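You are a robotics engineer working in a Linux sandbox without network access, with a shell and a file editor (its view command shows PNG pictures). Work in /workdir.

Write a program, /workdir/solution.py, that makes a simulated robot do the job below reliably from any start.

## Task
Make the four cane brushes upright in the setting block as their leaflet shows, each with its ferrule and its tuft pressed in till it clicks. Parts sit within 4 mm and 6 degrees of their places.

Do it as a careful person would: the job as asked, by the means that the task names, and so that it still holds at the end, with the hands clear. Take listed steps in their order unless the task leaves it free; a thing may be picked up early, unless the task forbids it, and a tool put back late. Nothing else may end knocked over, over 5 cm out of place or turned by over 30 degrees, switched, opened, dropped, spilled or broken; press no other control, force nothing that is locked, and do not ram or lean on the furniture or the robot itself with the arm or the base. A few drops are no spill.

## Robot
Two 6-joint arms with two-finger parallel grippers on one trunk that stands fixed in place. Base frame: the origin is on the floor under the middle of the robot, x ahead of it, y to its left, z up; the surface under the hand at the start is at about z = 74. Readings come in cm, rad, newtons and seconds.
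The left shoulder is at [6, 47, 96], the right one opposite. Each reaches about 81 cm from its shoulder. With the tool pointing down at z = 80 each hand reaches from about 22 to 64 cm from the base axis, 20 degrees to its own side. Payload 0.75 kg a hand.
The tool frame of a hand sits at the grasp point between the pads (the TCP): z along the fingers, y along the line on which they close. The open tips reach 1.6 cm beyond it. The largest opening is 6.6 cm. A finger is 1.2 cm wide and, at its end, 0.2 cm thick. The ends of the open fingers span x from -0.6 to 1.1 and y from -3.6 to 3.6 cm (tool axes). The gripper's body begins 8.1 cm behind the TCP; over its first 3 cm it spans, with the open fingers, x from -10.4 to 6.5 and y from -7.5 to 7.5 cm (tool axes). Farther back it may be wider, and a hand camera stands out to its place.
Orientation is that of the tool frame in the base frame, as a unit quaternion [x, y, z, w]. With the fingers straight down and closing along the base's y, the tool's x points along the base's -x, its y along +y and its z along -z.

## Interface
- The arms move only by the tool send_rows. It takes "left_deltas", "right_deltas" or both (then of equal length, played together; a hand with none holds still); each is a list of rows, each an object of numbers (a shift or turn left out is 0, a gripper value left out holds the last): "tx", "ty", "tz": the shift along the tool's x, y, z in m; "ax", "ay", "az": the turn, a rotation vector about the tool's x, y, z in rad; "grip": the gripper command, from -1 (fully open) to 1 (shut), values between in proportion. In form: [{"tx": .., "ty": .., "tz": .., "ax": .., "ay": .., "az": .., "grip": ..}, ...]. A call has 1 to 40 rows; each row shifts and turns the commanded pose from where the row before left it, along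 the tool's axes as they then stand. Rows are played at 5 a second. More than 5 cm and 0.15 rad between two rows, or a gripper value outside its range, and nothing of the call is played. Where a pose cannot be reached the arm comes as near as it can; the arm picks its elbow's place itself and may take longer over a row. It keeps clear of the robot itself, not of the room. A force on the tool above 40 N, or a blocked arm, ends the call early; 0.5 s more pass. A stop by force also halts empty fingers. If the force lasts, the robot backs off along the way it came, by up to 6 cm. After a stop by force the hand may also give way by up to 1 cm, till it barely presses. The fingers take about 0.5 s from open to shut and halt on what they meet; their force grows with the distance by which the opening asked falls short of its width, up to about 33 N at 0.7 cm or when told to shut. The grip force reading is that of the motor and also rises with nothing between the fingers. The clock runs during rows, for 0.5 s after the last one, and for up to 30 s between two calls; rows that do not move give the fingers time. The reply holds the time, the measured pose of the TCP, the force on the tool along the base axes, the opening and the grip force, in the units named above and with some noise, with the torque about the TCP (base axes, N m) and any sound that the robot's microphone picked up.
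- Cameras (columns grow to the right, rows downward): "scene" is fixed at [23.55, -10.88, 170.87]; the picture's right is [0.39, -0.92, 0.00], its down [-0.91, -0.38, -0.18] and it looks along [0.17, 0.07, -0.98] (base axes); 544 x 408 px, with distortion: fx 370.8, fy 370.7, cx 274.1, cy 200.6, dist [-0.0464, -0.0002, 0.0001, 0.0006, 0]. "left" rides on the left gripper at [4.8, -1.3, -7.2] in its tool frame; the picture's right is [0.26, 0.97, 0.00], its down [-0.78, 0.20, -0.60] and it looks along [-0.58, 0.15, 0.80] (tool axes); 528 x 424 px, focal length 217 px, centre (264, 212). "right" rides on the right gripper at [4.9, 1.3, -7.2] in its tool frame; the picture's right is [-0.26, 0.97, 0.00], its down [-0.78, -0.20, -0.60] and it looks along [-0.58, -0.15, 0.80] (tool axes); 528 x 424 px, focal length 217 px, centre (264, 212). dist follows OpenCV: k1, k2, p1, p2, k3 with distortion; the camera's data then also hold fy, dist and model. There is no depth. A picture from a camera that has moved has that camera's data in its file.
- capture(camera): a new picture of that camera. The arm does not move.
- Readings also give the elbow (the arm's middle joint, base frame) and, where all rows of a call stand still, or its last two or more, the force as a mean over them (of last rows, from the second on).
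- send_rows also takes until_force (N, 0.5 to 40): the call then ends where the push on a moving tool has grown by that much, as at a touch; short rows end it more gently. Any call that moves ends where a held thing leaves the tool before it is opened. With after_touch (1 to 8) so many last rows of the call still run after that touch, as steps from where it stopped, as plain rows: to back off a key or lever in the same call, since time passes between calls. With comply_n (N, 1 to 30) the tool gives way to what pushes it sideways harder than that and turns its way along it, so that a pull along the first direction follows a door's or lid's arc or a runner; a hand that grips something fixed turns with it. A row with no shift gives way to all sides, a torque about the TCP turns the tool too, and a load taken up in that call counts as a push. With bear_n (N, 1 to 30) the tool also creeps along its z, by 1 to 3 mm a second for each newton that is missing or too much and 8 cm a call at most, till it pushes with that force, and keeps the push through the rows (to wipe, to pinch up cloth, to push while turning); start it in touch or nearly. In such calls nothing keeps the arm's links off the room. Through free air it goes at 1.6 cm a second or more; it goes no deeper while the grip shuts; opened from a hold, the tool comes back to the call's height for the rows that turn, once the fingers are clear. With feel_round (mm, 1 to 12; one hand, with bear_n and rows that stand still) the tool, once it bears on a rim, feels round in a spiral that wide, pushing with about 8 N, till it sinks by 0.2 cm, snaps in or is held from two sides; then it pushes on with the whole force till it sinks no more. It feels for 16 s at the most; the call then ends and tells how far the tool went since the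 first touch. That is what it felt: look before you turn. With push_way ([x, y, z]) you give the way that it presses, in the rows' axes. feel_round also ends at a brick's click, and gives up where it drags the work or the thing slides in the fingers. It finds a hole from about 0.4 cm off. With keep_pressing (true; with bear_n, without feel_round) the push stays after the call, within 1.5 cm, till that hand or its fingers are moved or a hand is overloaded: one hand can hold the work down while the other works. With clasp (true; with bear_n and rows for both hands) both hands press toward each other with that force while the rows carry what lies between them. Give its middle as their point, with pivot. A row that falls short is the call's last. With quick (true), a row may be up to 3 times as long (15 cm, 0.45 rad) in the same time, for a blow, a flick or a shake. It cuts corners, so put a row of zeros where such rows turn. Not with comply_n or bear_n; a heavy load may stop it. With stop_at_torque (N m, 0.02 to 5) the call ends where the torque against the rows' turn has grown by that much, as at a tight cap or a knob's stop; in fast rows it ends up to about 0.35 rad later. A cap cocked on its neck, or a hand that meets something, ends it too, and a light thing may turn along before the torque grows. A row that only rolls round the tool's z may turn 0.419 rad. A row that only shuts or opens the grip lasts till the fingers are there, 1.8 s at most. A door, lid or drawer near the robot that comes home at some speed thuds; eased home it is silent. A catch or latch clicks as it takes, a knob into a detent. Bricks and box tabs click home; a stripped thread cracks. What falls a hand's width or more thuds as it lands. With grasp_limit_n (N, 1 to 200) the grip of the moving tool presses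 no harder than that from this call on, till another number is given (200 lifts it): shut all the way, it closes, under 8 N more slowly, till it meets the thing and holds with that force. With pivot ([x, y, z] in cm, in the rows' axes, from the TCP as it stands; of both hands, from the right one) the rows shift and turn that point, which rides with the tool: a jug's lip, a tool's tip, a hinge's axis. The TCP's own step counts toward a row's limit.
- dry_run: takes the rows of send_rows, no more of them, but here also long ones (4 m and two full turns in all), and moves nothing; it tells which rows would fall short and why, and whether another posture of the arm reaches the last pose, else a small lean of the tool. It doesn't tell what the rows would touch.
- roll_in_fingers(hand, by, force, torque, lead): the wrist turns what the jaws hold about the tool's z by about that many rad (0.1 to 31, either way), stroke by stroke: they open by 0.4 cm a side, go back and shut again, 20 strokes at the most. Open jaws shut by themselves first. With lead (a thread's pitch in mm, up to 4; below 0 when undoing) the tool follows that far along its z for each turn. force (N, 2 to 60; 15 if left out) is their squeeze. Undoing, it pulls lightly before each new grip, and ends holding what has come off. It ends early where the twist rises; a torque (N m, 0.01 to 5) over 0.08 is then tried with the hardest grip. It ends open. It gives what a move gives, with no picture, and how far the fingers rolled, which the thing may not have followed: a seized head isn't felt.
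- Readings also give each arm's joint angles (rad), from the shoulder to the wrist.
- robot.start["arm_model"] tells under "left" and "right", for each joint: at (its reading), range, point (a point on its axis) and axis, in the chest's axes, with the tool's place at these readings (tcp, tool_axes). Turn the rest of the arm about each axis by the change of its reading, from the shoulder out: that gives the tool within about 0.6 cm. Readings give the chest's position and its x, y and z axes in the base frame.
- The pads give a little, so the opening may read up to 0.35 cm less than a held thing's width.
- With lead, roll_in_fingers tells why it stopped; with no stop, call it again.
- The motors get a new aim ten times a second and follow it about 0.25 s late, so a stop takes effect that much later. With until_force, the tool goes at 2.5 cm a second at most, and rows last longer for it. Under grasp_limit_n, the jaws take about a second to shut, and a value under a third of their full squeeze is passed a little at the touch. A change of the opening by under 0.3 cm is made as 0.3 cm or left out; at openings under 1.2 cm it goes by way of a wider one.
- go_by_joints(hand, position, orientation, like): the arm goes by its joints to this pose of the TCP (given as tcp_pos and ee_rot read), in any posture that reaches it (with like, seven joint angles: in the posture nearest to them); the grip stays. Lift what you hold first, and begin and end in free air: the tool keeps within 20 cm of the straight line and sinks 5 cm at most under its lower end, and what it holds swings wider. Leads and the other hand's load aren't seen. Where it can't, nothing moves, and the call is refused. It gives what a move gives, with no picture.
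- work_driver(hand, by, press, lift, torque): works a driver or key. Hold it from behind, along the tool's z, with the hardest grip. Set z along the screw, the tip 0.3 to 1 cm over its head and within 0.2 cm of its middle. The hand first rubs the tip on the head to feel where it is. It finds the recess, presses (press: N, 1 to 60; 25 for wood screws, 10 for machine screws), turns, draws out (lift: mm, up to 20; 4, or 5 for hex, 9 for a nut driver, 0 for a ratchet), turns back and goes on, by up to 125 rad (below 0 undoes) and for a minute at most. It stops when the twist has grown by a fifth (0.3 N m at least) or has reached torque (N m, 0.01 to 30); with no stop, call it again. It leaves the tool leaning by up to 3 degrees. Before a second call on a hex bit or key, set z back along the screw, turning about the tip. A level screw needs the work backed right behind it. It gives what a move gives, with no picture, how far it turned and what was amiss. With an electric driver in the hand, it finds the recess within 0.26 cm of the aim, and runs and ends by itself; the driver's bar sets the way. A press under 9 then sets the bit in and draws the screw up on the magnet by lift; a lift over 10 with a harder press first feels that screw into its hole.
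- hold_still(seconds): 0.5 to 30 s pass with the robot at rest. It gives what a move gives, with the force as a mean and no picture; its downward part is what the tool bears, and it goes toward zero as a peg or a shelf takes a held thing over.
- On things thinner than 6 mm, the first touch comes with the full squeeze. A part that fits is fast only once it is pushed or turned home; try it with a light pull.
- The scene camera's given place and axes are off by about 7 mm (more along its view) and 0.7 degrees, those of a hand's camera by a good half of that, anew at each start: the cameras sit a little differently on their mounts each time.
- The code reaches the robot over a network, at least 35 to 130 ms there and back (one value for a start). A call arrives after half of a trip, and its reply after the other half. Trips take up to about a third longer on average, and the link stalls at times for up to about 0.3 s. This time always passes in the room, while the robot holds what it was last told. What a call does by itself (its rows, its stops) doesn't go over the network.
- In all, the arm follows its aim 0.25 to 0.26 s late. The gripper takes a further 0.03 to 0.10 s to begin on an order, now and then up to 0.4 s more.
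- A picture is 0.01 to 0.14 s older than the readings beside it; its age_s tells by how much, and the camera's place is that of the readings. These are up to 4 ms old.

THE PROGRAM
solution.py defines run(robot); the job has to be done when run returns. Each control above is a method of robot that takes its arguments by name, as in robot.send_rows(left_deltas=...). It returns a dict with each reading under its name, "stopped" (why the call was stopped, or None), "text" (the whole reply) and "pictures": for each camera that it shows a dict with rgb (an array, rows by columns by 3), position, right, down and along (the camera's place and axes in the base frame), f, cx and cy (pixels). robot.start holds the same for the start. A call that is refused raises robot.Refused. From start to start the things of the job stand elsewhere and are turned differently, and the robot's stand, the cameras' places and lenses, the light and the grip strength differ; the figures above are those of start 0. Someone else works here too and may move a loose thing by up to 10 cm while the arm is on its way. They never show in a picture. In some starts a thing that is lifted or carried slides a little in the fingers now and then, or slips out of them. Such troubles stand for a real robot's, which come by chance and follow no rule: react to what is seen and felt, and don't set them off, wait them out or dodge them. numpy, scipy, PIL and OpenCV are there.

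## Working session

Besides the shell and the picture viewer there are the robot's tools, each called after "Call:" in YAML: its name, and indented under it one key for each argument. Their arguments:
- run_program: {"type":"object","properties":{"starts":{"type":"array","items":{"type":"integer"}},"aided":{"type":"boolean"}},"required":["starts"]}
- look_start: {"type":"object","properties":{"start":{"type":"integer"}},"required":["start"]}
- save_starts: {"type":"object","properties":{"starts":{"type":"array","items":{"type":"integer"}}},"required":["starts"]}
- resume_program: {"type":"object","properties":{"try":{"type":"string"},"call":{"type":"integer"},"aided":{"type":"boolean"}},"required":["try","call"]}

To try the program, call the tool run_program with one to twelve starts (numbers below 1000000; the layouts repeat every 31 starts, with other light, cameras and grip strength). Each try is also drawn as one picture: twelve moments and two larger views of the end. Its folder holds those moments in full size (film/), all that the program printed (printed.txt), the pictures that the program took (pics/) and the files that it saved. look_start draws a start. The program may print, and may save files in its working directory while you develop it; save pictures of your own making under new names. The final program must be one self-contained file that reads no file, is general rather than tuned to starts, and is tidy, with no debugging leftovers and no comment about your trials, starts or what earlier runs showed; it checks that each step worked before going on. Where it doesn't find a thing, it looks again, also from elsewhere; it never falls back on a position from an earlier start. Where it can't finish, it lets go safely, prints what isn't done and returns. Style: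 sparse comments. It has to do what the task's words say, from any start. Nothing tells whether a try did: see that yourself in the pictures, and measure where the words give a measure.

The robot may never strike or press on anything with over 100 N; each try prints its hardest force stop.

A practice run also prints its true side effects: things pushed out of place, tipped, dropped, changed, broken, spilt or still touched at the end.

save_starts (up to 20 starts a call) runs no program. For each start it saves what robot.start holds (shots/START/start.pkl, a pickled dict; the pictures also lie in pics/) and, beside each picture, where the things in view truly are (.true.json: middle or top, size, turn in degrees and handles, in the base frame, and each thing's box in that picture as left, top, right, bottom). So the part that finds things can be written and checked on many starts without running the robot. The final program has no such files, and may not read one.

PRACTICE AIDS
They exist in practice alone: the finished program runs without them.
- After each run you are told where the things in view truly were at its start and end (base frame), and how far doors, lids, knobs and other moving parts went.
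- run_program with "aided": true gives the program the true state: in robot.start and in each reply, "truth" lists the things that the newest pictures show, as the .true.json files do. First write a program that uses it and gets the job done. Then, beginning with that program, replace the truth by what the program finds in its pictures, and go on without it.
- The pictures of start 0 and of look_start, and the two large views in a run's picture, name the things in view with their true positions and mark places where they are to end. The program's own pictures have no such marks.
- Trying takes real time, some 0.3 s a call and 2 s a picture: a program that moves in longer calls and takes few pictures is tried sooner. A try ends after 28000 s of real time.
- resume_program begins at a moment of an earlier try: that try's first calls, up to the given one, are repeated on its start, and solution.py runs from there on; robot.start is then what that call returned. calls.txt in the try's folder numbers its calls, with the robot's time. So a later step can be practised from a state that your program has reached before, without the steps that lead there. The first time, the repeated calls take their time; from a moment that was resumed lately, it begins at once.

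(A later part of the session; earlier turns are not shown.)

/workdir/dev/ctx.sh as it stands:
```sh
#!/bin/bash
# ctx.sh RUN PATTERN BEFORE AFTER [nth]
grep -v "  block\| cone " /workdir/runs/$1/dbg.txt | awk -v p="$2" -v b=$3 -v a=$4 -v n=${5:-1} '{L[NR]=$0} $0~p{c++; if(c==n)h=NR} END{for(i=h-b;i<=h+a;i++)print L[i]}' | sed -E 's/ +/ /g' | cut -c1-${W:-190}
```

```bash
cd /workdir && cat src/b_vision.py
```

```text
# ---------------------------------------------------------------- pictures

def camera_pose(picture):
    axes = np.array([picture["right"], picture["down"], picture["along"]], float).T
    return pose(Rotation.from_matrix(axes).as_matrix(), picture["position"])


def sample(image, uv):
    uv = np.asarray(uv, np.float32)
    flat = uv.reshape(-1, 2)
    rows = np.pad(flat, ((0, -len(flat) % 512), (0, 0))).reshape(-1, 512, 2)
    out = cv2.remap(image, rows, None, cv2.INTER_LINEAR)
    return out.reshape(-1, *image.shape[2:])[:len(flat)].reshape(uv.shape[:-1] + image.shape[2:])


def likeness(tones, paints):
    """From 0 to 1: how well each tone fits its paint."""
    z = (tones - paints[..., :3]) / paints[..., 3:]
    return 1 / (1 + ((z * z).sum(-1) / 8) ** 2)


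class View:
    """A picture with the pose T of its camera in the room; grey is the table's colour for that camera."""

    def __init__(self, picture, T=None, grey=150):
        self.T = camera_pose(picture) if T is None else T
        self.f = np.array([picture["f"], picture.get("fy", picture["f"])], np.float32)
        self.centre = np.array([picture["cx"], picture["cy"]], np.float32)
        self.k1 = float(picture["dist"][0]) if "dist" in picture else 0.0
        self.image = cv2.GaussianBlur(np.asarray(picture["rgb"], np.float32), (0, 0), 0.6) * np.float32(150 / grey)
        r, g, b = np.log((self.image + 15) / 165).transpose(2, 0, 1)
        self.tones = np.dstack([(r + g + b) / 3, r - g, (r + g) / 2 - b])
        self.free = np.pad(np.ones(np.subtract(self.image.shape[:2], 8), np.float32), 4)
        self.fields = {}

    @property
    def eye(self):
        return self.T[:3, 3]

    def project(self, points):
        points = carry(inv(self.T), points)
        xy = points[..., :2] / np.maximum(points[..., 2:], 0.01)
        if self.k1:
            xy = xy * (1 + self.k1 * np.minimum((xy * xy).sum(-1, keepdims=True), 2))
        return self.centre + self.f * xy

    def on_level(self, uv, z):
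        """Where the rays through these pixels meet the height z."""
        rays = np.c_[(uv - self.centre) / self.f, np.ones(len(uv))] @ self.T[:3, :3].T
        return self.eye + rays * (z - self.eye[2]) / np.minimum(rays[:, 2:], -1e-3)

    def hide_fingers(self, tool, gap):
        for corners in finger_corners(gap):
            uv = self.project(carry(tool, corners))
            far = [uv[2] + 600 * unit(uv[3] - uv[2]), uv[1] + 600 * unit(uv[0] - uv[1])]
            cv2.fillPoly(self.free, [np.int32(np.round([uv[1], uv[2], *far]))], 0)

    def without(self, points):
        """The same view with all that these points span blanked out."""
        view = copy.copy(self)
        view.free, view.fields = self.free.copy(), {}
        cv2.fillConvexPoly(view.free, cv2.convexHull(np.int32(np.clip(self.project(points), -9999, 9999))), 0)
        return view

    def shows(self, uv):
        return sample(self.free, uv) > 0.99

    def field(self, blur):
        """Edge directions as doubled angles, with their contrast levelled."""
        if not self.fields:
            g = np.log(self.image + 12)
            gx, gy = cv2.Sobel(g, -1, 1, 0) / 8, cv2.Sobel(g, -1, 0, 1) / 8
            a, b, c = (gx * gx).sum(2), (gy * gy).sum(2), (gx * gy).sum(2)
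            level = a + b + 0.002 + 0.5 * cv2.GaussianBlur(a + b, (0, 0), 2.5)
            clear = cv2.erode(self.free, np.ones((5, 5), np.uint8))
            self.fields[0] = np.dstack([a - b, 2 * c]) * (clear / level)[..., None]
        if blur not in self.fields:
            self.fields[blur] = cv2.GaussianBlur(self.fields[0], (0, 0), blur) * np.float32(np.hypot(1, blur / 1.2))
        return self.fields[blur]

    def edges(self, uv, normals, reach, paints):
        """How far the nearest strong edge lies along each normal, and the trust in it.

        With paints, an edge counts only if it has that paint behind it and another in front.
        """
        t = np.arange(-reach - 3, reach + 3.01, 0.5)
        across = uv[:, None] + normals[:, None] * t[:, None]
        profile = sample(self.image, across)
        g = np.linalg.norm(profile[:, 6:-4] - profile[:, 4:-6], axis=2)
        t = t[5:-5]
        trust = np.clip((g - 2.5) / 6, 0, 1) * self.shows(across[:, 3:-7])
        trust[:, 1:-1] *= (g[:, 1:-1] >= g[:, :-2]) & (g[:, 1:-1] > g[:, 2:])
        trust[:, [0, -1]] = 0
        if paints is None:
            trust *= self.shows(across[:, 10:])
        else:
            like = likeness(sample(self.tones, across), paints[:, None])
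            trust *= np.clip(2.5 * (like[:, :-10] - 0.7 * like[:, 10:]), 0, 1)
        i = np.clip((g * trust * np.exp(-0.5 * (t / reach) ** 2)).argmax(1), 1, len(t) - 2)
        k = np.arange(len(i))
        a, b, c = g[k, i - 1], g[k, i], g[k, i + 1]
        return t[i] + 0.25 * np.clip((a - c) / np.minimum(a - 2 * b + c, -1e-6), -1, 1), trust[k, i]


def anneal(score, count):
    """Random search, coarse to fine, for the best of six parameters that are each known to within 1."""
    rng = np.random.default_rng(0)
    X = rng.normal(size=(count, 6))
    X[0] = 0
    for blur, step in ((1, 0.3), (1, 0.2), (0.5, 0.12), (0.5, 0.08), (0.25, 0.04), (0.25, 0.02), (0.25, 0)):
        value = score(X, blur) - 0.002 * (X * X).sum(1)
        best = X[np.argsort(-value)[:30]]
        X = np.vstack([best, best[rng.integers(30, size=count // 3)] + step * rng.normal(size=(count // 3, 6))])
    return best[0]


class Fit:
    """The pose of a model in one or more views, near a guess.

    spread holds the guess's uncertainty as turns (rad) and shifts along the axes of the frame about;
    search is the coarseness in pixels of a first random search. Gives T, count (the outline's points
    that lie on edges), support (their share of those in sight) and information.
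    """

    def __init__(self, views, model, guess, spread, about=None, search=None, reaches=(4, 3, 2, 2), tries=2400):
        about = guess if about is None else about
        spread = np.asarray(spread, float)
        local = inv(about) @ guess

        def moved(X):
            steps = np.tile(np.eye(4), (len(X), 1, 1))
            steps[:, :3, :3] = Rotation.from_rotvec(X[:, :3] * spread[:3]).as_matrix()
            steps[:, :3, 3] = X[:, 3:] * spread[3:]
            return about @ steps @ local

        x = np.zeros(6)
        if search:
            x = anneal(lambda X, blur: sum(model.score(view, moved(X), max(1.0, blur * search)) for view in views), tries)
        self.T = moved(x[None])[0]
        for reach in reaches:
            poses = moved(x + 1e-3 * np.eye(7, 6, -1))
            rows, self.traces = [], []
            for view in views:
                outlines = [model.outline(carry(inv(T), view.eye), carry(inv(guess), view.eye)) for T in poses]
                uv, *nudged = (view.project(carry(T, o[0])) for T, o in zip(poses, outlines))
                points, tangents, paints = outlines[0]
                normals = unit(view.project(carry(poses[0], points + 1e-3 * tangents)) - uv)[:, ::-1] * [1, -1]
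                J = ((np.array(nudged) - uv) * normals).sum(2).T / 1e-3
                rows.append(np.c_[J, np.array(view.edges(uv, normals, reach, paints)).T, view.shows(uv - normals)])
                self.traces.append(uv)
            rows = np.vstack(rows)
            J, (offset, trust, in_sight) = rows[:, :6], rows[:, 6:].T
            # Blur and glints make an outline look a pixel fatter or thinner; that is a seventh unknown.
            J, step = np.c_[J, np.full(len(J), float(paints is not None))], np.zeros(7)
            for _ in range(8):
                weight = trust / (1 + ((offset - J @ step) / (0.35 * reach)) ** 2) ** 2
                H = J.T @ (J * weight[:, None])
                step = np.linalg.solve(4 * H + np.eye(7), 4 * J.T @ (weight * offset) - np.r_[x, 0])
            x = x + step[:6]
            self.T, self.x, self.weight = moved(x[None])[0], x, weight
            self.count = float(weight.sum())
            self.support = self.count / max(in_sight.sum(), 1)
            self.information = H[:6, :6] / np.outer(spread, spread)


# ---------------------------------------------------------------- what things look like

def line(a, b, n):
    a, b = np.asarray(a, float), np.asarray(b, float)
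    return a + ((np.arange(n) + 0.5) / n)[:, None] * (b - a), np.tile(unit(b - a), (n, 1))


def loop(corners, counts):
    return [line(corners[i], corners[(i + 1) % 4], counts[i % 2]) for i in range(4)]


def level_box(x0, x1, y0, y1, z, counts):
    return loop([(x0, y1, z), (x0, y0, z), (x1, y0, z), (x1, y1, z)], counts)


class Edges:
    """A thing known by sharp edges that are fixed on it."""

    def __init__(self, pieces):
        self.points, self.tangents = (np.vstack(column) for column in zip(*pieces))

    def outline(self, eye, judge):
        return self.points, self.tangents, None

    def score(self, view, poses, blur):
        points, tangents = (a[::1 + len(a) // 160] for a in (self.points, self.tangents))
        uv, on = (view.project(p @ poses[:, :3, :3].transpose(0, 2, 1) + poses[:, None, :3, 3])
                  for p in (points, points + 0.02 * tangents))
        F, dx, dy = sample(view.field(blur), uv), *(on - uv).transpose(2, 0, 1)
        agree = (F[..., 0] * (dy * dy - dx * dx) - 2 * F[..., 1] * dx * dy) / (dx * dx + dy * dy + 1e-12)
        return np.clip(agree, -0.3, 0.9).mean(-1)


def block_edges():
    pieces = level_box(-3.2, 3.2, -13, 13, 0, (40, 12))
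    spokes = np.array([heading(a) for a in np.arange(16) * 22.5])
    for y in HOLES:
        pieces.append((spokes * 0.865 + [0, y, 0], np.cross(UP, spokes)))
        pieces += level_box(-2.81, -1.59, y - 1.21, y + 1.21, 0.03, (6, 4))
    pieces += loop([(-3.23, 5.5, -0.62), (-3.23, -5.5, -0.62), (-3.23, -5.5, -2.17), (-3.23, 5.5, -2.17)], (14, 3))
    pieces.append(line((-3.2, 13, -2.78), (-3.2, -13, -2.78), 16))
    return Edges(pieces)


BLOCK = block_edges()
LEAFLET = Edges(loop([(0, 21, 0), (0, -21, 0), (15.6, -21, 25.3), (15.6, 21, 25.3)], (40, 24)))
FINGER_EDGE = np.array([(-1.96, 0.523, -3.77), (-0.07, 0.011, 1.56), (0.92, 0.059, 1.68), (1.49, 1.406, -1.27)])


def finger_corners(gap):
    return [(FINGER_EDGE + [0, gap / 2, 0]) * [1, side, 1] for side in (1, -1)]


def finger_edges(gap):
    return Edges([line(c[i], c[i + 1], n) for c in finger_corners(gap) for i, n in enumerate((30, 5, 24))])


@functools.lru_cache(None)
def hand_points(gap):
    """Points all over the fingers, the gripper's body and the wrist, in the tool's frame."""
    def slab(xs, ys, z, step):
        grid = [np.linspace(a, b, int(abs(b - a) / step) + 2) for a, b in (xs, ys)]
        return np.array([(x, y, z) for x in grid[0] for y in grid[1]])
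    finger = np.vstack([slab((-0.07 - 0.355 * d, 0.92 + 0.2 * d), (gap / 2 + 0.09 * d, gap / 2 + 0.2 + 0.42 * d), 1.65 - d, 1)
                        for d in (0, 0.7, 1.5, 2.5, 3.5, 5, 6.5, 8, 9.7)])
    body = [slab((-10.4, 6.5), (-7.5, 7.5), z, 1.5) for z in (-8.1, -11.1)]
    wrist = [slab((-5, 6.5), (-5, 5), z, 2) for z in (-14, -17, -20, -23)]
    return np.vstack([finger, finger * [1, -1, 1], *body, *wrist])


# Brightness, redness and yellowness as logarithms relative to the table, then the spread of each.
PAINTS = {
    "copper": (-0.72, 0.47, 0.66, 0.35, 0.07, 0.14),
    "green": (-0.4, 0.06, 0.40, 0.40, 0.045, 0.10),
    "pale": (-0.35, 0.12, 0.30, 0.45, 0.035, 0.08),
    "red": (-1.1, 0.97, 0.58, 0.45, 0.16, 0.12),
    "blue": (-0.9, -0.3, -0.64, 0.45, 0.10, 0.15),
    "black": (-1.45, 0.04, 0.04, 0.28, 0.04, 0.06),
    "white": (-0.1, 0.05, 0.13, 0.30, 0.025, 0.04),
    "collar": (-0.85, 0.18, 0.44, 0.42, 0.03, 0.06),
    "stem": (-0.42, 0.17, 0.44, 0.30, 0.03, 0.06),
    "bore": (-1.3, 0.15, 0.35, 0.30, 0.12, 0.20),
    "flax": (-0.88, 0.2, 0.72, 0.33, 0.04, 0.14),
    "iris": (-1.12, -0.18, 0.28, 0.40, 0.07, 0.10),
    "pine": (-1.2, 0.53, 0.69, 0.40, 0.09, 0.13),
    "coconut": (-1.48, 0.21, 0.26, 0.30, 0.06, 0.10),
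}


class Turned:
    """A round thing, known by its painted bands (s0, r0, s1, r1, paint, points) from foot to top.

    rims are its ends and the seams between bands: (s, outward, r, rounding, paint, points). bore is the radius of
    a dark opening in the top; its near edge then stands in for the top's outline.
    """

    def __init__(self, bands, rims, bore=0):
        self.bands, self.rims, self.bore = bands, rims, bore
        rows = [(s0 + (s1 - s0) * k, r0 + (r1 - r0) * k, *PAINTS[paint])
                for s0, r0, s1, r1, paint, n in bands for k in (np.arange(n // 3 + 1) + 0.5) / (n // 3 + 1)]
        self.rungs = np.array(rows)

    def outline(self, eye, judge):
        """Points, tangents (clockwise) and paints of the outline; the eye called judge decides which arcs show."""
        d = max(np.hypot(eye[0], eye[1]), 1e-3)
        e = np.array([eye[0], eye[1], 0]) / d
        f = np.array([-e[1], e[0], 0])
        pieces = []
        for s0, r0, s1, r1, paint, n in self.bands:
            w = np.arccos(np.clip((r0 + (r1 - r0) / (s1 - s0) * (eye[2] - s0)) / d, -1, 1))
            for side in (1, -1):
                u = e * np.cos(w) + side * f * np.sin(w)
                points, tangents = line(UP * s0 + u * r0, UP * s1 + u * r1, n)
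                pieces.append((points, -side * tangents, np.tile(PAINTS[paint], (n, 1))))
        for s, outward, r, rounding, paint, n in self.rims:
            t = ((np.arange(n)[:, None] + 0.5) / n * 2 - 1) * 1.3
            if self.bore and outward > 0 and judge[2] > s:
                r, rounding, t = self.bore, 0, 0.8 * t
            elif outward * (judge[2] - s) > 0 and not 0 < s < self.bands[-1][2]:
                t += np.pi
            s -= outward * rounding
            points = UP * s + (r - rounding) * (e * np.cos(t) + f * np.sin(t))
            tangents = outward * np.sign(np.cos(t)) * (f * np.cos(t) - e * np.sin(t))
            points += rounding * unit(np.cross(tangents, points - eye))
            pieces.append((points, tangents, np.tile(PAINTS[paint], (n, 1))))
        return [np.vstack(column) for column in zip(*pieces)]

    def score(self, view, poses, blur, unseen=0.2):
        """From 0 to 1: how much of each paint lies just inside the outline and not just outside."""
        feet, axes = poses[:, None, :3, 3], poses[:, None, :3, 2]
        s, r, paints = self.rungs[:, :1], self.rungs[:, 1:2], self.rungs[:, 2:]
        rays = feet + axes * s.mean() - view.eye
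        margin = (0.7 + 1.3 * blur) * np.linalg.norm(rays, axis=2, keepdims=True) / view.f[0]
        rays = unit(rays)
        sideways = unit(np.cross(axes, rays))
        front, upward, along = np.cross(axes, sideways), np.cross(rays, sideways), (axes * rays).sum(2, keepdims=True)
        inset = np.maximum(r - margin, 0.3 * r)
        inner = [feet + axes * s + side * sideways * inset + front * np.sqrt(r * r - inset ** 2) for side in (1, -1)]
        outer = [feet + axes * s + side * sideways * (r + margin) for side in (1, -1)]
        paints = [paints, paints]
        for at, outward, radius, _, paint, _ in self.rims:
            end = not 0 < at < self.bands[-1][2]
            rim = feet + axes * at + upward * radius * (outward * np.abs(along) if end else along)
            cap = 2 * radius * np.maximum(-outward * along, 0) * (end and radius > 0.5)
            inner += [rim - outward * upward * (np.minimum(margin, 0.5) + cap)] * 2
            outer += [rim + outward * upward * margin] * 2
            paints += [np.array([PAINTS[paint]])] * 2
        for side in (1, 1, -1, -1) if self.bore else ():
            top = feet + axes * self.rims[-1][0]
            inner.append(top + side * sideways * 0.4 * self.bore)
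            outer.append(top + side * sideways * (self.bore + 0.15))
            paints.append(np.array([PAINTS["bore"]]))
        paints = np.vstack(paints)
        inner, outer = (view.project(np.concatenate(points, 1)) for points in (inner, outer))
        seen = view.shows(inner)
        inner, outer = (likeness(sample(view.tones, uv), paints) for uv in (inner, outer))
        return np.where(seen, inner - 0.7 * outer, unseen).mean(1)

    def presence(self, view, T):
        """The score of what is in sight, and the share that is."""
        low, high = (self.score(view, T[None], 1.2, unseen)[0] for unseen in (0, 1))
        return low / max(1 - high + low, 0.05), 1 - high + low


def cane_model(colour, held=False):
    return Turned([(0.3, 0.82, 2.7, 0.82, "green", 14), (3.0, 0.97, 7.6, 0.97, colour, 10),
                   (7.95, 0.82, 8.35, 0.82, "green", 2), (8.75, 0.7, 10.0, 0.7, "pale", 10)],
                  [(0, -1, 0.8, 0.25, "green", 10), (2.76, -1, 0.95, 0.1, colour, 10), (7.8, 1, 0.93, 0.05, colour, 10),
                   (10.2, 1, 0.7, 0.1, "pale", 10)])


def ferrule_model(colour, held=False):
    rims = [(0, -1, 0.94, 0.08, "copper", 14), (1.8, 1, 0.94, 0.08, "copper", 8)]
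    return Turned([(0.12, 0.94, 0.9 if held else 1.65, 0.94, "copper", 12)], rims, bore=0.77 * held)


def tuft_model(colour, held=False):
    bands = [(1.6, 0.86, 3.3, 0.86, "collar", 8), (3.8, 0.78, 7.0, 1.28, colour, 16)]
    rims = [(1.4, -1, 0.86, 0.2, "collar", 8), (3.45, -1, 0.72, 0, colour, 10)]
    if held:
        return Turned([(0.2, 0.405, 1.1, 0.405, "stem", 20)] + bands, rims + [(0, -1, 0.385, 0.15, "stem", 8)])
    return Turned(bands, rims)


def socket_model(colour, capped):
    """The top of a cane that stands in the block."""
    bands = [(5.5, 0.98, 7.5, 0.98, colour, 4), (7.95, 0.83, 8.3, 0.83, "green", 2)]
    top = (8.6, 0.94, 10.0, 0.94, "copper", 14) if capped else (8.7, 0.7, 10.0, 0.7, "pale", 14)
    seams = [(7.8, 1, 0.85, 0, colour, 6)] + [(8.4, -1, 0.94, 0, "copper", 10)] * capped
    return Turned(bands + [top], seams + [(10.2, 1, top[1], 0.1, "pale", 8)], bore=0.41)


class Shape:
    """A kind of part: its looks, its radii along its length, how it may rest and how it is taken and put in.

    entry is the way in as (tilt in degrees, shift toward the low side, depth of the foot); push is in newtons.
    """

    def __init__(self, name, model, stations, radii, standing, lying, hold, opening, depth, entry, leeway, push):
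        self.name, self.model, self.stations, self.radii = name, model, stations, radii
        self.length, self.lying, self.hold, self.opening = stations[-1], lying, hold, opening
        self.depth, self.entry, self.leeway, self.push = depth, entry, leeway, push
        self.stances = [upright(UP * (TABLE + standing))] if standing is not None else []
        self.stances += [upright(UP * (TABLE + lying[0]), heading(yaw) + UP * lying[1]) for yaw in range(0, 360, 10)]
        self.skin = np.array([UP * s + heading(a) * self.radius(s)
                              for s in np.linspace(0, self.length, 8) for a in range(0, 360, 45)])

    def radius(self, s):
        return np.interp(s, self.stations, self.radii)


CANE = Shape("cane", cane_model, (0, 2.8, 7.8, 10.2), (0.82, 0.95, 0.95, 0.7),
             standing=None, lying=(1.3, 0), hold=7.0, opening=3.8, depth=2.2, leeway=0.12, push=3,
             entry=[(0, 0, -0.4), (0, 0, -0.05), (0, 0, 0.3), (0, 0, 0.6), (0, 0, 0.9)])
FERRULE = Shape("ferrule", ferrule_model, (0, 1.8), (0.95, 0.95),
                standing=0, lying=(0.95, 0), hold=1.2, opening=3.8, depth=1.8, leeway=0.2, push=12,
                entry=[(32, 0.5, -0.4), (32, 0.35, -0.12), (32, 0.1, 0), (32, -0.08, 0.05), (23, -0.18, 0.16),
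                       (15, -0.25, 0.32), (7, -0.3, 0.56), (0, -0.25, 0.9)])
TUFT = Shape("tuft", tuft_model, (0, 1.4, 3.6, 8.5), (0.4, 0.87, 0.87, 1.45),
             standing=0.8, lying=(0.75, 0.08), hold=2.5, opening=4.2, depth=1.4, leeway=0.14, push=33,
             entry=[(0, 0, -0.4), (0, 0, -0.05), (0, 0, 0.3), (0, 0, 0.6), (0, 0, 0.85)])
SHAPES = (CANE, FERRULE, TUFT)
```

```bash
cd /workdir && ls runs | tail -12; cat dev/feas.py; for s in 49 52 56; do echo "== $s"; grep -n "PRESSED\|  press\|===== tuft\|INSPECT tuft\|TROUBLE\|CHECK\|ENTRY tuft" runs/032_start$s/dbg.txt | awk '/===== tuft/{f=1} f' | sed -E 's/ +/ /g' | cut -c1-170 | awk '/PRESSED False/{c++} {print}' > /tmp/p$s.txt; grep -c . /tmp/p$s.txt; done; grep -B14 -A16 "PRESSED False" /tmp/p52.txt
```

```text
032_start20
032_start29
032_start49
032_start52
032_start56
032_start59
off
off0
off21
off3
off4
off7
import sys
exec(open('dev/lib.py').read())
cv2.setNumThreads(1)
def truth_pose(t,length):
    c=np.array(t['centre'],float); a=heading(t['yaw']+90) if t['tilt']>45 else UP
    return upright(c-a*length/2,a)
last=[None]
def dbg(*a):
    if a[0]=='take': last[0]=a
Job.pick=lambda *a: None
for s in map(int,sys.argv[1:]):
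    J=Job(Rb(s)); room=J.room; room.block=pose(None,[60.7,-8,BLOCK_TOP]); th={}
    sc=View(J.robot.start['pictures']['scene']); nb,Bs=find_fixture(sc,BLOCK,BLOCK_TOP); nl,L=find_fixture(sc,LEAFLET,TABLE+.5); room.leaflet=room.block@inv(Bs)@L if nb>80 else L; print(s,int(nb),int(nl),room.leaflet[:2,3],round(bearing(L[:3,0])),end=' ')
    for f in glob.glob(f'shots/{s}/pics/*.true.json'):
        d=json.load(open(f))
        for t in (d if isinstance(d,list) else d['things']): th[t['name'],tuple(t['centre'])]=t
    for t in th.values():
        n=t['name']
        if 'bound' in n: room.parts.append(Part(CANE,n.split('-')[0],truth_pose(t,10.2)))
        elif 'ferrule' in n: room.parts.append(Part(FERRULE,'',truth_pose(t,1.8)))
        elif 'tuft' in n and 'holder' not in n: room.parts.append(Part(TUFT,n.split()[0],truth_pose(t,8.5)))
    room.note_holder(); J.brushes=[Brush(c,carry(room.block,[0,y,0])) for c,y in zip(TUFT_FOR,HOLES)]
    def park(arm):
        place = arm.pivots[0] * [0, 0.7, 0] + [36, 0, TABLE + 25]; arm.q=arm.posture(pose(pointing(arm.radial(place), 20), place))
    park(J.left); park(J.right); out=''
    for shape in SHAPES:
        out+=' |'
        for b in J.brushes:
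            ps=[p for p in room.parts if p.shape is shape and p.colour==b.colour_of(shape) and not p.fixed]
            if not ps: out+=' -'; room.parts.append(Part(shape,b.colour_of(shape),b.seat(shape))); room.parts[-1].fixed=True; continue
            p=min(ps,key=lambda p:p.middle[0]); costs=J.insertion_costs(b,p)
            ok=J.take(J.left,p,3.7,{75:0,90:0,105:0}) if shape is CANE else J.take(J.right,p,shape.hold,costs)
            out+=' %s%s'%(last[0][3],'/%d/%d'%last[0][4][:2] if ok else '@%d,%d'%tuple(p.middle[:2]))
            p.T=b.seat(shape); p.fixed=True
    print(out,flush=True)
== 49
64
== 52
48
== 56
47
497:1197.6 #755 press 12 [ 0.13 0.12 -1.88] [-0.8, -2.7, 16.4] [0.2 0.5 0.4]
498:1197.6 #756 PRESSED True 1.88 <[60.8, -16.7, 87.6] -75 1> <[60.7, -16.9, 79.7] -119 1>
500:1223.1 #769 INSPECT tuft 0.80 sup 0.61 [-0.02 -0.01 -0.04] 0.1 <[60.7, -17.0, 87.7] -75 0>
501:1223.1 #769 ===== tuft red
528:1294.9 #817 ENTRY tuft 0 [0. 0. 0.] 9,1,-4/-9 1,-5,-15/-22 2,-3,11/4 4,-7,10/3 D 0.74 2.7 <[60.6, 1.0, 88.4] -123 2> <[60.7, 1.0, 79.7] -136 0>
533:1294.9 #819 CHECK [ 0.07 -0.05 -0.77]
538:1302.2 #824 press 3 [ 0.17 0.11 -1.42] [-3.1, -4.0, 10.1] [ 0.1 -0. -0. ]
539:1303.6 #825 press 6 [ 0.23 0.06 -1.45] [-6.7, -8.7, 14.2] [-0.1 -0.1 -0.3]
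540:1305.0 #826 press 9 [ 0.12 0.01 -1.92] [-5.0, -6.4, 15.1] [-0.2 0.4 -0.4]
541:1306.3 #827 press 12 [ 0.14 0.02 -1.93] [6.6, 7.6, 16.1] [-0.1 0.3 -0.4]
542:1307.7 #828 press 15 [ 0.13 0.04 -1.95] [0.4, -0.8, 21.5] [-0.1 0.3 -0.4]
543:1309.2 #829 press 18 [ 0.16 -0.04 -1.97] [2.7, 2.5, 24.0] [-0.2 0.2 -0.6]
544:1310.5 #830 press 21 [ 0.16 -0.06 -2. ] [1.9, 2.3, 27.8] [-0.1 0.2 -0.6]
545:1311.9 #831 press 24 [ 0.17 -0.1 -2.02] [-7.1, -9.1, 32.7] [-0.3 0.3 -0.6]
546:1311.9 #832 PRESSED False 2.02 <[60.7, 1.0, 87.7] -120 0> <[60.6, 1.0, 79.7] -136 0>
549:1338.2 #844 INSPECT tuft 0.84 sup 0.60 [-0.02 0.04 -0.11] 0.1 <[60.7, 1.0, 87.8] -120 0>
561:1366.7 #863 press 3 [ 0.09 0.16 -1.52] [-6.3, -7.1, 8.6] [ 0.2 -0.1 -0.2]
562:1368.0 #864 press 6 [ 0.15 0.2 -1.53] [-1.5, -0.3, 12.3] [ 0.3 -0.1 -0.1]
563:1369.4 #865 press 9 [ 0.21 0.13 -1.58] [0.1, 0.6, 13.5] [ 0.3 -0.3 -0.2]
565:1370.8 #866 press 12 [ 0.23 0.12 -1.76] [-3.2, -3.9, 16.7] [ 0.2 0.1 -0.1]
566:1370.8 #867 PRESSED True 1.76 <[60.8, 1.2, 87.6] -118 0> <[60.8, 1.1, 79.7] -136 1>
569:1391.2 #878 INSPECT tuft 0.80 sup 0.55 [ 0.03 0.02 -0.16] 0.2 <[60.7, 1.0, 87.7] -118 0>
570:1391.2 #878 ===== tuft black
598:1462.5 #927 ENTRY tuft 0 [0. 0. 0.] 4,7,-6/0 2,8,-4/0 4,8,-6/0 5,11,-3/3 D 0.88 3.8 <[60.8, -10.8, 88.2] -117 1> <[60.7, -10.9, 79.7] -99 1>
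603:1462.5 #929 CHECK [ 0.04 -0.01 -0.74]
607:1468.5 #933 press 3 [ 0.22 -0. -1.31] [-7.4, -5.7, 9.2] [-0. -0. -0.2]
608:1469.8 #934 press 6 [ 0.27 0.08 -1.33] [3.7, 3.9, 13.2] [ 0.2 -0.2 -0. ]
610:1471.2 #935 press 9 [ 0.13 -0.07 -1.75] [-5.7, -5.4, 14.8] [-0.3 0.3 -0.1]
611:1471.2 #936 PRESSED True 1.75 <[60.7, -10.9, 87.6] -117 0> <[60.7, -10.9, 79.7] -99 0>
614:1492.6 #947 INSPECT tuft 0.78 sup 0.58 [ 0.01 0.04 -0.17] 0.5 <[60.7, -10.9, 87.7] -117 0>
617:1503.7 #953 INSPECT tuft 0.88 sup 0.59 [-0.02 -0.01 0.03] 0.1 <[60.7, 1.0, 87.7] -118 0>
```

```bash
cd /workdir && grep -h "TEXT" runs/032_start*/dbg.txt | sed -E 's/^ *[0-9.]+ #[0-9]+ TEXT //' | sed -E 's/[-0-9.]+/N/g' | sort | uniq -c | sort -rn | head -20 | cut -c1-220; sed -n 533,548p runs/032_start52/dbg.txt | cut -c1-200; echo; grep -B14 -A8 "PRESSED False" /tmp/p56.txt; echo; grep -A60 -m1 -B12 "PRESSED False" /tmp/p49.txt | head -70
```

```text
    256 send_rows ['stops so far: N, the hardest at N N']
     28 send_rows ['heard: snap']
      5 send_rows ['stops so far: N, the hardest at N N', 'stopped in row N (right hand): the force on the tool passed its limit at N N (the readings are from after the stop); the commanded pose is now the measured one']
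      3 send_rows ['heard: snap', 'stops so far: N, the hardest at N N']
      2 send_rows ["right hand out of reach, approached as far as the arm can: row N (row N: the arm can't take that pose from this posture; short by N cm and N rad)"]
      1 send_rows ['stopped in row N (left hand): the held thing left the tool; the commanded pose is now the measured one']
1294.9 #819 CHECK [ 0.07 -0.05 -0.77]
1297.8 #820   sink [ 0.07 -0.04 -1.2 ] lag -0.10 [2.1, 1.9, 4.3]
1298.8 #821   sink [ 0.04  0.   -1.36] lag 0.08 [-0.7, -2.2, 5.4]
1299.8 #822   sink [ 0.1   0.04 -1.36] lag 0.42 [-2.8, -2.9, 6.7]
1300.8 #823   sink [ 0.16  0.11 -1.4 ] lag 0.72 [2.0, 0.7, 6.0]
1302.2 #824   press 3 [ 0.17  0.11 -1.42] [-3.1, -4.0, 10.1] [ 0.1 -0.  -0. ]
1303.6 #825   press 6 [ 0.23  0.06 -1.45] [-6.7, -8.7, 14.2] [-0.1 -0.1 -0.3]
1305.0 #826   press 9 [ 0.12  0.01 -1.92] [-5.0, -6.4, 15.1] [-0.2  0.4 -0.4]
1306.3 #827   press 12 [ 0.14  0.02 -1.93] [6.6, 7.6, 16.1] [-0.1  0.3 -0.4]
1307.7 #828   press 15 [ 0.13  0.04 -1.95] [0.4, -0.8, 21.5] [-0.1  0.3 -0.4]
1309.2 #829   press 18 [ 0.16 -0.04 -1.97] [2.7, 2.5, 24.0] [-0.2  0.2 -0.6]
1310.5 #830   press 21 [ 0.16 -0.06 -2.  ] [1.9, 2.3, 27.8] [-0.1  0.2 -0.6]
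1311.9 #831   press 24 [ 0.17 -0.1  -2.02] [-7.1, -9.1, 32.7] [-0.3  0.3 -0.6]
1311.9 #832 PRESSED False 2.02  <[60.7, 1.0, 87.7] -120 0> <[60.6, 1.0, 79.7] -136 0>
1330.0 #841   block right sup 0.74 n 186 [-0.06  0.16 -0.02] [ 0.01  0.02 -0.05]
1338.2 #844   block right sup 0.71 n 62 [-0.01  0.2  -0.06] [-0.02  0.    0.03]

531:1301.8 #816 press 12 [-0.19 -0.01 -2.08] [-1.5, -1.2, 17.3] [-0.6 0.9 0. ]
532:1301.8 #817 PRESSED True 2.08 <[60.4, -17.0, 87.6] -109 1> <[60.6, -17.0, 79.7] -57 1>
534:1325.1 #828 INSPECT tuft 0.79 sup 0.59 [0.01 0.03 0.01] 0.3 <[60.7, -16.9, 87.7] -109 0>
535:1325.1 #828 ===== tuft red
562:1402.1 #876 ENTRY tuft 0 [0. 0. 0.] 3,-3,1/0 1,-1,6/4 0,0,7/6 0,0,11/10 D 0.73 3.0 <[60.6, 1.0, 88.4] -25 0> <[60.7, 1.0, 79.7] -170 0>
567:1402.1 #878 CHECK [ 0.19 0.01 -0.18]
572:1408.8 #883 press 3 [ 0.21 0.06 -0.86] [-2.3, -3.9, 9.6] [-0.1 0. 0.1]
573:1410.2 #884 press 6 [ 0.18 0.1 -0.91] [-0.8, -2.3, 12.5] [-0.1 0. 0.1]
574:1411.6 #885 press 9 [ 0.06 0.08 -1.36] [2.6, 0.7, 13.9] [-0.4 0.5 0.3]
575:1413.0 #886 press 12 [ 0.18 0.1 -1.41] [1.7, 2.3, 19.7] [ 0. -0.1 0.1]
576:1414.3 #887 press 15 [ 0.18 0.07 -1.45] [-0.5, -3.0, 24.6] [ 0.1 0. -0.1]
577:1415.7 #888 press 18 [ 0.17 0.09 -1.48] [-7.4, -11.3, 29.0] [-0. 0.1 -0. ]
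578:1417.1 #889 press 21 [ 0.18 0.14 -1.5 ] [-4.8, -7.2, 31.0] [-0. 0.1 0.3]
579:1418.5 #890 press 24 [ 0.22 0.11 -1.51] [-1.9, -3.9, 35.8] [ 0.3 0.1 -0. ]
580:1418.5 #891 PRESSED False 1.51 <[60.5, 1.1, 87.7] -28 1> <[60.6, 1.0, 79.7] -171 1>
583:1446.8 #903 INSPECT tuft 0.62 sup 0.55 [-0.01 0.02 -0.23] 0.2 <[60.7, 1.0, 87.8] -29 0>
594:1467.5 #919 press 3 [ 0.06 0.19 -1.36] [-7.2, -9.6, 10.4] [ 0.2 -0.2 0.2]
595:1468.9 #920 press 6 [ 0.08 0.23 -1.38] [-5.6, -4.8, 14.4] [ 0.1 -0.4 0.3]
597:1470.3 #921 press 9 [ 0.07 0.28 -1.49] [0.5, -0.6, 14.8] [-0. -0.2 0.6]
598:1470.3 #922 PRESSED True 1.49 <[60.7, 1.3, 87.6] -28 0> <[60.7, 1.2, 79.7] -171 1>
601:1491.7 #933 INSPECT tuft 0.74 sup 0.57 [-0.02 0.01 0.06] 0.2 <[60.7, 1.1, 87.7] -28 0>
602:1491.7 #933 ===== tuft black
631:1563.0 #981 ENTRY tuft 0 [0. 0. 0.] -1,4,3/12 -2,5,-1/9 -1,8,-1/8 0,12,10/20 D 0.74 4.2 <[60.6, -10.8, 88.3] -110 1> <[60.7, -11.0, 79.7] -126 0>

386: 937.9 #575 ===== tuft blue
427:1028.6 #632 ENTRY tuft 0 [0. 0. 0.] 2,2,8/6 -3,0,-16/-19 -1,1,8/5 4,-1,32/28 D 0.53 7.1 <[59.5, -5.1, 88.5] -118 19> <[60.7, -4.9, 79.7] -99 0>
432:1028.6 #634 CHECK [-0.16 -0.01 -0.2 ]
435:1033.5 #637 press 3 [ 0.13 0.25 -0.29] [-4.0, -3.9, 12.5] [ 0.2 -0.2 0. ]
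436:1034.9 #638 press 6 [ 0.14 0.37 -0.32] [3.0, 4.6, 12.9] [ 0.4 -0.1 0.3]
437:1036.3 #639 press 9 [ 0.13 0.42 -0.36] [-4.2, -4.9, 17.6] [ 0.7 -0.1 0.4]
438:1037.7 #640 press 12 [ 0.09 0.39 -0.54] [-3.3, -3.6, 20.6] [0.5 0.1 0.4]
439:1039.0 #641 press 15 [-0.21 0.17 -2.34] [1.7, 1.7, 17.7] [-0.1 2. 0.4]
440:1039.0 #642 PRESSED False 2.34 <[58.5, -5.2, 88.3] -120 25> <[60.5, -4.9, 79.7] -103 4>
443:1063.2 #655 INSPECT tuft 0.42 sup 0.22 [-0.45 -0.17 0.65] 2.7 <[59.4, -5.4, 88.5] -120 21>
454:1085.0 #672 press 3 [ 0.12 0.26 -0.56] [-1.6, -0.8, 7.2] [0.1 0. 0. ]
455:1086.3 #673 press 6 [ 0.12 0.36 -0.59] [-2.4, -4.5, 12.2] [0.5 0.1 0.1]
456:1087.7 #674 press 9 [ 0.09 0.43 -0.59] [-3.4, -4.5, 15.7] [0.3 0.3 0.3]
457:1089.1 #675 press 12 [ 0.07 0.5 -0.67] [-8.2, -7.3, 21.0] [0.3 0.4 0.5]
458:1090.5 #676 press 15 [-0.12 0.49 -1.68] [-2.8, -3.0, 20.7] [-0.2 1.5 0.8]
459:1092.1 #677 press 18 [-0.03 0.5 -1.73] [-6.3, -9.8, 27.9] [0.1 1.3 0.8]
460:1093.5 #678 press 21 [-0.03 0.51 -1.74] [-6.5, -7.2, 32.3] [0.2 1.3 0.8]
461:1093.5 #679 PRESSED False 1.74 <[59.2, -5.1, 88.3] -116 24> <[60.7, -4.8, 79.7] -99 3>
464:1115.1 #690 INSPECT tuft 0.42 sup 0.23 [-0.33 -0.05 0.46] 2.2 <[59.3, -5.6, 88.4] -116 24>
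482:1147.9 #716 press 3 [ 0.08 0.26 -0.66] [-1.4, -0.6, 7.2] [ 0.2 -0.2 0. ]
483:1149.3 #717 press 6 [ 0.11 0.3 -0.71] [-4.8, -5.0, 12.2] [ 0.2 -0. -0.1]
484:1150.7 #718 press 9 [ 0.07 0.36 -0.73] [-0.9, -2.0, 14.1] [0.2 0.1 0.1]
485:1152.1 #719 press 12 [ 0.04 0.41 -0.76] [-1.9, -0.9, 19.1] [0.3 0.1 0.2]
486:1153.5 #720 press 15 [-0.04 0.48 -0.98] [-3.5, -4.2, 21.8] [0.3 0.6 0.4]
487:1154.8 #721 press 18 [-0.15 0.46 -1.69] [-0.3, -0.4, 25.3] [-0.1 1.2 0.6]
488:1156.4 #722 press 21 [-0.16 0.47 -1.72] [-8.5, -9.6, 31.8] [-0. 1.3 0.6]
489:1157.8 #723 press 24 [-0.14 0.49 -1.73] [-8.6, -9.0, 36.6] [-0. 1.3 0.6]
490:1157.8 #724 PRESSED False 1.73 <[59.0, -5.5, 88.2] -117 28> <[60.7, -4.9, 79.7] -102 1>
493:1178.1 #734 INSPECT tuft 0.39 sup 0.24 [-0.43 -0.11 0.21] 2.7 <[58.4, -4.9, 88.2] -120 29>
495:1190.7 #740 TROUBLE the iris tuft is not where it was
498:1207.3 #749 INSPECT tuft 0.31 sup 0.21 [-0.18 0.01 -0.11] 1.0 <[58.4, -4.6, 88.1] -119 33>
501:1220.3 #758 TROUBLE the iris tuft is not where it was
504:1238.0 #768 INSPECT tuft 0.12 sup 0.10 [ 0.02 0.03 -0.27] 0.1 <[60.5, 10.4, 75.4] 16 90>
549:1373.1 #844 TROUBLE the iris tuft had to be moved first
580:1449.6 #893 ENTRY tuft 0 [0. 0. 0.] 0,1,-6/5 0,1,-5/6 0,1,-11/1 0,3,-5/6 D 0.91 6.4 <[60.9, -4.9, 88.2] 23 3> <[60.7, -5.0, 79.7] -101 0>
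585:1449.6 #895 CHECK [ 0.17 0.04 -0.82]
589:1455.5 #899 press 3 [ 0.18 0.14 -1.23] [-3.1, -4.6, 7.9] [ 0.1 -0.1 0.2]
590:1456.9 #900 press 6 [ 0.18 0.16 -1.28] [-3.1, -4.3, 12.1] [ 0.1 -0.1 0.2]
591:1458.3 #901 press 9 [ 0.24 0.32 -1.33] [-2.5, -4.0, 15.0] [0.2 0.1 0.4]
592:1459.7 #902 press 12 [ 0.1 0.32 -2.04] [-0.2, -1.5, 14.5] [0.1 0.9 0.6]
594:1461.1 #903 press 15 [ 0.28 0.13 -2.12] [1.2, -0.2, 19.8] [0. 0.9 0.6]
595:1461.1 #904 PRESSED True 2.12 <[60.9, -4.9, 87.6] 23 1> <[60.7, -5.0, 79.7] -101 1>
598:1486.9 #916 INSPECT tuft 0.86 sup 0.56 [ 0.01 0.03 -0.01] 0.6 <[60.7, -5.0, 87.7] 23 0>
599:1486.9 #916 ===== tuft white
624:1562.1 #964 ENTRY tuft 0 [0. 0. 0.] 5,4,-10/-4 6,7,-2/3 4,3,-4/2 3,3,-2/5 D 0.88 4.0 <[60.9, -16.8, 88.2] -119 1> <[60.8, -16.9, 79.7] -101 1>
626:1562.1 #965 CHECK False
630:1566.8 #969 press 3 [ 0.09 0.12 -1.36] [-4.1, -3.4, 9.6] [-0.1 -0.1 0. ]
631:1568.0 #970 press 6 [ 0.11 0.1 -1.39] [-4.1, -3.1, 12.3] [-0.3 0.1 0. ]
632:1569.2 #971 press 9 [ 0.14 0.14 -1.42] [-0.3, -0.9, 15.8] [-0.1 -0.1 0. ]
634:1570.3 #972 press 12 [-0. 0.19 -1.88] [3.3, 3.5, 16.8] [0.1 0.4 0.1]
635:1570.3 #973 PRESSED True 1.88 <[60.9, -16.7, 87.6] -119 1> <[60.8, -16.9, 79.7] -101 2>
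637:1594.9 #986 INSPECT tuft 0.83 sup 0.55 [ 0. -0.02 -0.01] 0.3 <[60.7, -17.0, 87.7] -119 0>
638:1594.9 #986 ===== tuft red
667:1670.8 #1034 ENTRY tuft 0 [0. 0. 0.] 4,-2,4/-1 3,-3,5/0 -1,-8,-10/-17 2,-2,4/-2 D 0.80 3.6 <[60.7, 1.1, 88.3] -88 0> <[60.7, 1.0, 79.7] -46 0>
672:1670.8 #1036 CHECK [-0.01 -0.03 -0.78]
676:1676.5 #1040 press 3 [ 0.11 0.1 -1.4 ] [1.9, 1.1, 8.2] [ 0.1 -0. 0. ]
677:1677.9 #1041 press 6 [ 0.14 0.06 -1.43] [-1.9, -3.3, 11.9] [-0.1 -0. -0.2]
678:1679.3 #1042 press 9 [ 0.13 0.13 -1.45] [0.4, -0.9, 16.2] [-0. 0.1 -0.1]
680:1680.7 #1043 press 12 [ 0.18 0.08 -1.58] [6.4, 6.2, 17.9] [ 0.1 -0. -0.3]
681:1680.7 #1044 PRESSED True 1.58 <[60.8, 1.1, 87.6] -88 0> <[60.7, 1.1, 79.7] -46 0>
684:1702.9 #1056 INSPECT tuft 0.85 sup 0.66 [ 0.05 0.02 -0.09] 0.6 <[60.7, 1.0, 87.7] -88 0>
687:1712.9 #1062 INSPECT tuft 0.86 sup 0.67 [ 0.02 0.02 -0.06] 0.7 <[60.7, 1.0, 87.7] -88 0>
690:1722.9 #1068 INSPECT tuft 0.86 sup 0.52 [-0.01 0.04 0. ] 0.5 <[60.7, -5.0, 87.7] 23 0>
692:1735.8 #1074 INSPECT tuft 0.81 sup 0.53 [ 0.06 0.05 -0.1 ] 0.7 <[60.7, -17.0, 87.7] -119 0>
```

```bash
cd /workdir && sed -n 386,434p runs/032_start49/dbg.txt | grep -v "  block" | sed -E 's/ +/ /g' | cut -c1-210
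```

```text
 937.9 #575 ===== tuft blue
 950.0 #581 examined iris tuft [0.72 0.41 0.38 0.26 0.21] [ 40.69 -28.66 74.86]/[ 0.2 -0.2 89.7] [ 40.76 -28.23 74.89]/[ 0.3 0.6 89.3] <[42.6, -28.1, 79.0] -112 0>
 950.0 #581 take right iris tuft 2.4 (55, 8, array([ 0.72, 0.51, 2.43, 0.68, -0.81, -0.18]))
 969.4 #587 part iris tuft sup 0.41 n 27 [0.52 1. ] [ 3.4 0.1 -0. 1.6 -0.3 0.3] [ 41.37 -28.28 74.95]/[ 0.3 -1.4 88.6] <[42.6, -28.1, 79.0] -112 0>
 973.4 #591 part iris tuft sup 0.40 n 52 [0.38 1. ] [ 3.4 0.3 -0. 1.7 -0.3 -0. ] [ 41.45 -28.28 74.89]/[ 0.4 -1.3 88.6] <[42.6, -28.1, 79.0] -112 0>
 973.4 #591 cone 2.2 miss [-0.04 -0.11 0.18] rot [ 0.2 -0.7 -0.3] [ -4. 6. -21. -10. -6. 9.] [ 0.02 -0.03 1. ]
 975.1 #592 cone 1.2 miss [ 0.04 -0.21 -0.02] rot [ 0.1 -0.7 -0.6] [ -0. 5. -22. -8. -5. 8.] 
 976.3 #594 part iris tuft sup 0.34 n 66 [0.44 1. ] [ 3.6 0.3 -0. 1.6 -0.3 1. ] [ 41.4 -28.27 75.04]/[ 0.4 -1.4 88.5] <[42.6, -28.1, 79.0] -112 0>
 976.3 #594 cone 0.5 miss [ 0.08 -0.07 -0.12] rot [-0. -0.6 -0.7] [ 0. 6. -22. -12. -7. 10.] 
 977.6 #595 cone 0 miss [ 0.09 -0.03 0.04] rot [ 0. -0.7 -0.8] [ 2. 5. -20. -11. -6. 9.] 
 979.0 #596 gap 1.33 [0.09 0.01 2.54]
 981.2 #598 held iris tuft 3 0.52 [0.62 0.76] [ 3.04 -0.16 2.51] s 3.03 [ 41.03 -28.52 79.02]/[ 1.7 0.3 88.3] <[41.9, -28.4, 83.5] -119 3>
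 981.2 #598 place 0.8051125328946445 8.174237900946231 [ 0.82 0.86 1.1 -1.13 0.6 1.48]
 999.2 #606 held iris tuft 2 0.53 [0.67 0.76] [ 3.04 -0.16 2.54] s 3.04 [59.62 -5.46 90.22]/[ 0. 0.1 89.9] <[60.4, -5.2, 94.7] -120 5>
1003.4 #610 held iris tuft 7 0.53 [0.59 0.76] [ 3.4 -0.02 1.5 ] s 2.98 [58.19 -5.37 87.48]/[14.5 0.2 75.5] <[60.0, -5.2, 91.7] -120 4>
1003.4 #610 socket 0.59 [ 0.04 0.03 -0.01] ERR own [ 1.12 0.14 -0.1 ]
1003.4 #611 beside 0.53 0.29 n 18 slide 0.07 range 9.78 [ 0. 0. -0.05] ERR two [ 1.18 0.14 -0.12]
1003.4 #611 cone 2.2 miss [-1.16 -0.05 0.09] rot [-0.2 14.5 0. ] [ 3. -6. -10. -1. -7. -2.] [ 0.21 -0.01 1. ]
1006.2 #612 cone 1.2 miss [-0.87 0.01 -0.06] rot [-0.2 14.4 0.1] [ 3. -6. -11. 1. -4. -3.] 
1007.3 #614 held iris tuft 0 0.47 [0.51 0.76] [ 3.43 -0.04 1.51] s 3.02 [58.24 -5.26 85.68]/[14.1 0.6 75.9] <[60.1, -5.0, 89.9] -120 4>
1007.3 #614 socket 0.58 [0.04 0.05 0.01] ERR own [ 1.04 0.06 -0.11]
1007.3 #615 beside 0.50 0.40 n 26 slide 0.05 range 9.77 [ 0. 0. -0.05] ERR two [ 1.09 0.05 -0.12]
1007.3 #615 cone 0.5 miss [-0.7 0.02 -0.04] rot [-0.6 14.1 0.1] [ 1. -5. -12. 2. -5. -4.] 
1010.0 #616 cone 0 miss [-0.55 0.01 -0.15] rot [-0.6 14.2 0.2] [ 3. -7. -12. -1. -3. -1.] 
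1011.0 #617 cone 0 miss [-0.56 0.01 -0.18] rot [-0.7 14.2 0.2] [ 2. -7. -12. -0. -3. -0.] 
1017.3 #621 held iris tuft 0 0.53 [0.52 0.76] [ 3.43 -0.01 1.51] s 3.01 [59.55 -4.99 87.74]/[-0.2 -0.8 89.2] <[60.3, -4.8, 91.8] -118 19>
1017.3 #621 socket 0.77 [-0.01 0.05 0.01] ERR own [1.15 0.02 0.18]
1017.3 #622 beside 0.52 0.40 n 25 slide -0.04 range 9.67 [ 0. -0.04 -0.04] ERR two [1.11 0.02 0.18]
1017.3 #622 cone 2.2 miss [0.06 0.11 0.33] rot [ 0.8 -0.2 -0.1] [ 4. -2. -23. -3. -1. 0.] [0.28 0.08 1. ]
1020.4 #623 cone 1.2 miss [0.2 0.24 0.4 ] rot [ 1. -0.5 -0.1] [ 4. -7. -4. -15. -0. 15.] 
1022.0 #625 held iris tuft 0 0.52 [0.51 0.76] [ 3.43 -0.01 1.52] s 3.01 [58.91 -5.22 85.73]/[-0.6 -0.9 88.9] <[59.7, -5.1, 89.8] -118 19>
1022.0 #625 socket 0.41 [-0.19 0.07 0.13] ERR own [1.26 0.06 0.05]
1022.0 #626 beside 0.52 0.36 n 23 slide -0.15 range 9.58 [-0.01 0.03 0.06] ERR two [1.11 0.06 0.06]
1022.0 #626 cone 0.5 miss [-0.03 -0.01 -0.09] rot [ 0.9 -0.6 -0.2] [ 2. -5. -8. -14. -2. 11.] 
1024.7 #627 cone 0 miss [-0. -0.01 0.02] rot [ 0.9 -0.7 -0.1] [ 2. -4. -8. -13. -2. 11.] 
1028.6 #632 ENTRY tuft 0 [0. 0. 0.] 2,2,8/6 -3,0,-16/-19 -1,1,8/5 4,-1,32/28 D 0.53 7.1 <[59.5, -5.1, 88.5] -118 19> <[60.7, -4.9, 79.7] -99 0>
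1028.6 #633 held iris tuft 1 0.52 [0.49 0.76] [ 3.18 -0.02 1.46] s 2.75 [58.76 -5.25 84.66]/[-1.2 -0.9 88.5] <[59.5, -5.1, 88.5] -118 19>
1028.6 #633 socket 0.63 [-0.16 0.08 0.07] ERR own [1.24 0.02 0.34]
1028.6 #634 beside 0.53 0.36 n 28 slide -0.30 range 9.44 [ 0. -0.04 -0.23] ERR two [0.94 0.02 0.35]
1028.6 #634 CHECK [-0.16 -0.01 -0.2 ]
1031.2 #635 sink [-0.04 0.08 -0.29] lag 0.31 [-5.6, -6.9, 8.5]
1032.1 #636 sink [ 0.03 0.14 -0.3 ] lag 0.64 [-6.5, -6.2, 9.8]
```

```bash
cd /workdir && grep -n TROUBLE runs/032_start20/dbg.txt; W=200 dev/ctx.sh 032_start20 "===== tuft white" 0 45 | grep -v "stops so far: [0-9], the hardest at [0-9]* N'\]" | head -60
```

```text
236: 560.4 #345 TROUBLE the left arm stopped in row 8 (left hand): the held thing left the tool; the commanded pose is now the measured one
554:1285.1 #807 TROUBLE the right arm stopped in row 3 (right hand): the force on the tool passed its limit at 41 N (the readings are from after the stop); the commanded pose is now the measured one
572:1319.8 #822 TROUBLE the coconut tuft is not where it was
594:1358.5 #840 TROUBLE the right arm stopped in row 7 (right hand): the force on the tool passed its limit at 41 N (the readings are from after the stop); the commanded pose is now the measured one
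616:1391.0 #858 TROUBLE the right arm stopped in row 8 (right hand): the force on the tool passed its limit at 40 N (the readings are from after the stop); the commanded pose is now the measured one
638:1424.1 #876 TROUBLE the right arm stopped in row 7 (right hand): the force on the tool passed its limit at 40 N (the readings are from after the stop); the commanded pose is now the measured one
660:1458.1 #894 TROUBLE the right arm stopped in row 6 (right hand): the force on the tool passed its limit at 42 N (the readings are from after the stop); the commanded pose is now the measured one
1255.6 #793 ===== tuft white
1268.2 #799 examined coconut tuft [0.71 0.42 0.31 0.23 0.18] [ 45.8 -25.9 74.9]/[ 0.7 0.2 89.2] [ 45.88 -25.58 74.94]/[ 1.5 0.2 88.5] <[45.2, -25.4, 79.0] -124 0>
1268.2 #799 take right coconut tuft 2.2 (25, -34, array([ 0.68, 0.56, 1.82, -0.61, 0.75, 1.72]))
1280.5 #804 part coconut tuft sup 0.33 n 21 [0.45 1. ] [-0.3 -0.2 0. 1.4 -1. 0.4] [ 46.43 -26. 74.99]/[ 1.4 0.4 88.5] <[45.5, -25.6, 79.1] -121 7>
1285.1 #807 TEXT send_rows ['stops so far: 1, the hardest at 41 N', 'stopped in row 3 (right hand): the force on the tool passed its limit at 41 N (the readings are from after the stop); the commanded
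1285.1 #807 TROUBLE the right arm stopped in row 3 (right hand): the force on the tool passed its limit at 41 N (the readings are from after the stop); the commanded pose is now the measured one
1299.8 #816 examined coconut tuft [0.67 0.32 0.31 0.26 0.26 0.22 0.16] [ 46.43 -26. 74.99]/[ 1.4 0.4 88.5] [ 46.09 -25.49 74.69]/[ 0.3 -0.7 89.2] <[45.2, -25.4, 79.0] -90 0>
1299.8 #816 take right coconut tuft 5.6 (65, -32, array([ 0.93, 0.78, 1.88, 1.73, -1.14, -0.5 ]))
1319.8 #822 part coconut tuft sup 0.29 n 16 [0.09 0.86] [ 0.3 -0.1 -0. -0.6 -0.1 -0.4] [ 45.86 -25.51 74.64]/[ 0.2 -0.9 89.1] <[45.2, -25.4, 79.0] -90 0>
1319.8 #822 TROUBLE the coconut tuft is not where it was
1339.7 #831 examined coconut tuft [0.72 0.35 0.32 0.29 0.26] [ 46.09 -25.49 74.69]/[ 0.3 -0.7 89.2] [ 45.99 -25.52 74.98]/[ 0.9 0.1 89.1] <[45.2, -25.4, 79.0] -90 0>
1339.7 #831 take right coconut tuft 2.1 (25, -25, array([ 0.67, 0.53, 1.87, -0.64, 0.65, 1.62]))
1353.6 #837 part coconut tuft sup 0.23 n 15 [0.27 1. ] [-0.7 0.4 0. 0.6 -0.9 -0. ] [ 46.21 -25.92 74.98]/[ 1.1 0.5 88.8] <[45.4, -25.6, 79.1] -90 6>
1358.5 #840 TEXT send_rows ['stops so far: 2, the hardest at 41 N', 'stopped in row 7 (right hand): the force on the tool passed its limit at 41 N (the readings are from after the stop); the commanded
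1358.5 #840 TROUBLE the right arm stopped in row 7 (right hand): the force on the tool passed its limit at 41 N (the readings are from after the stop); the commanded pose is now the measured one
```

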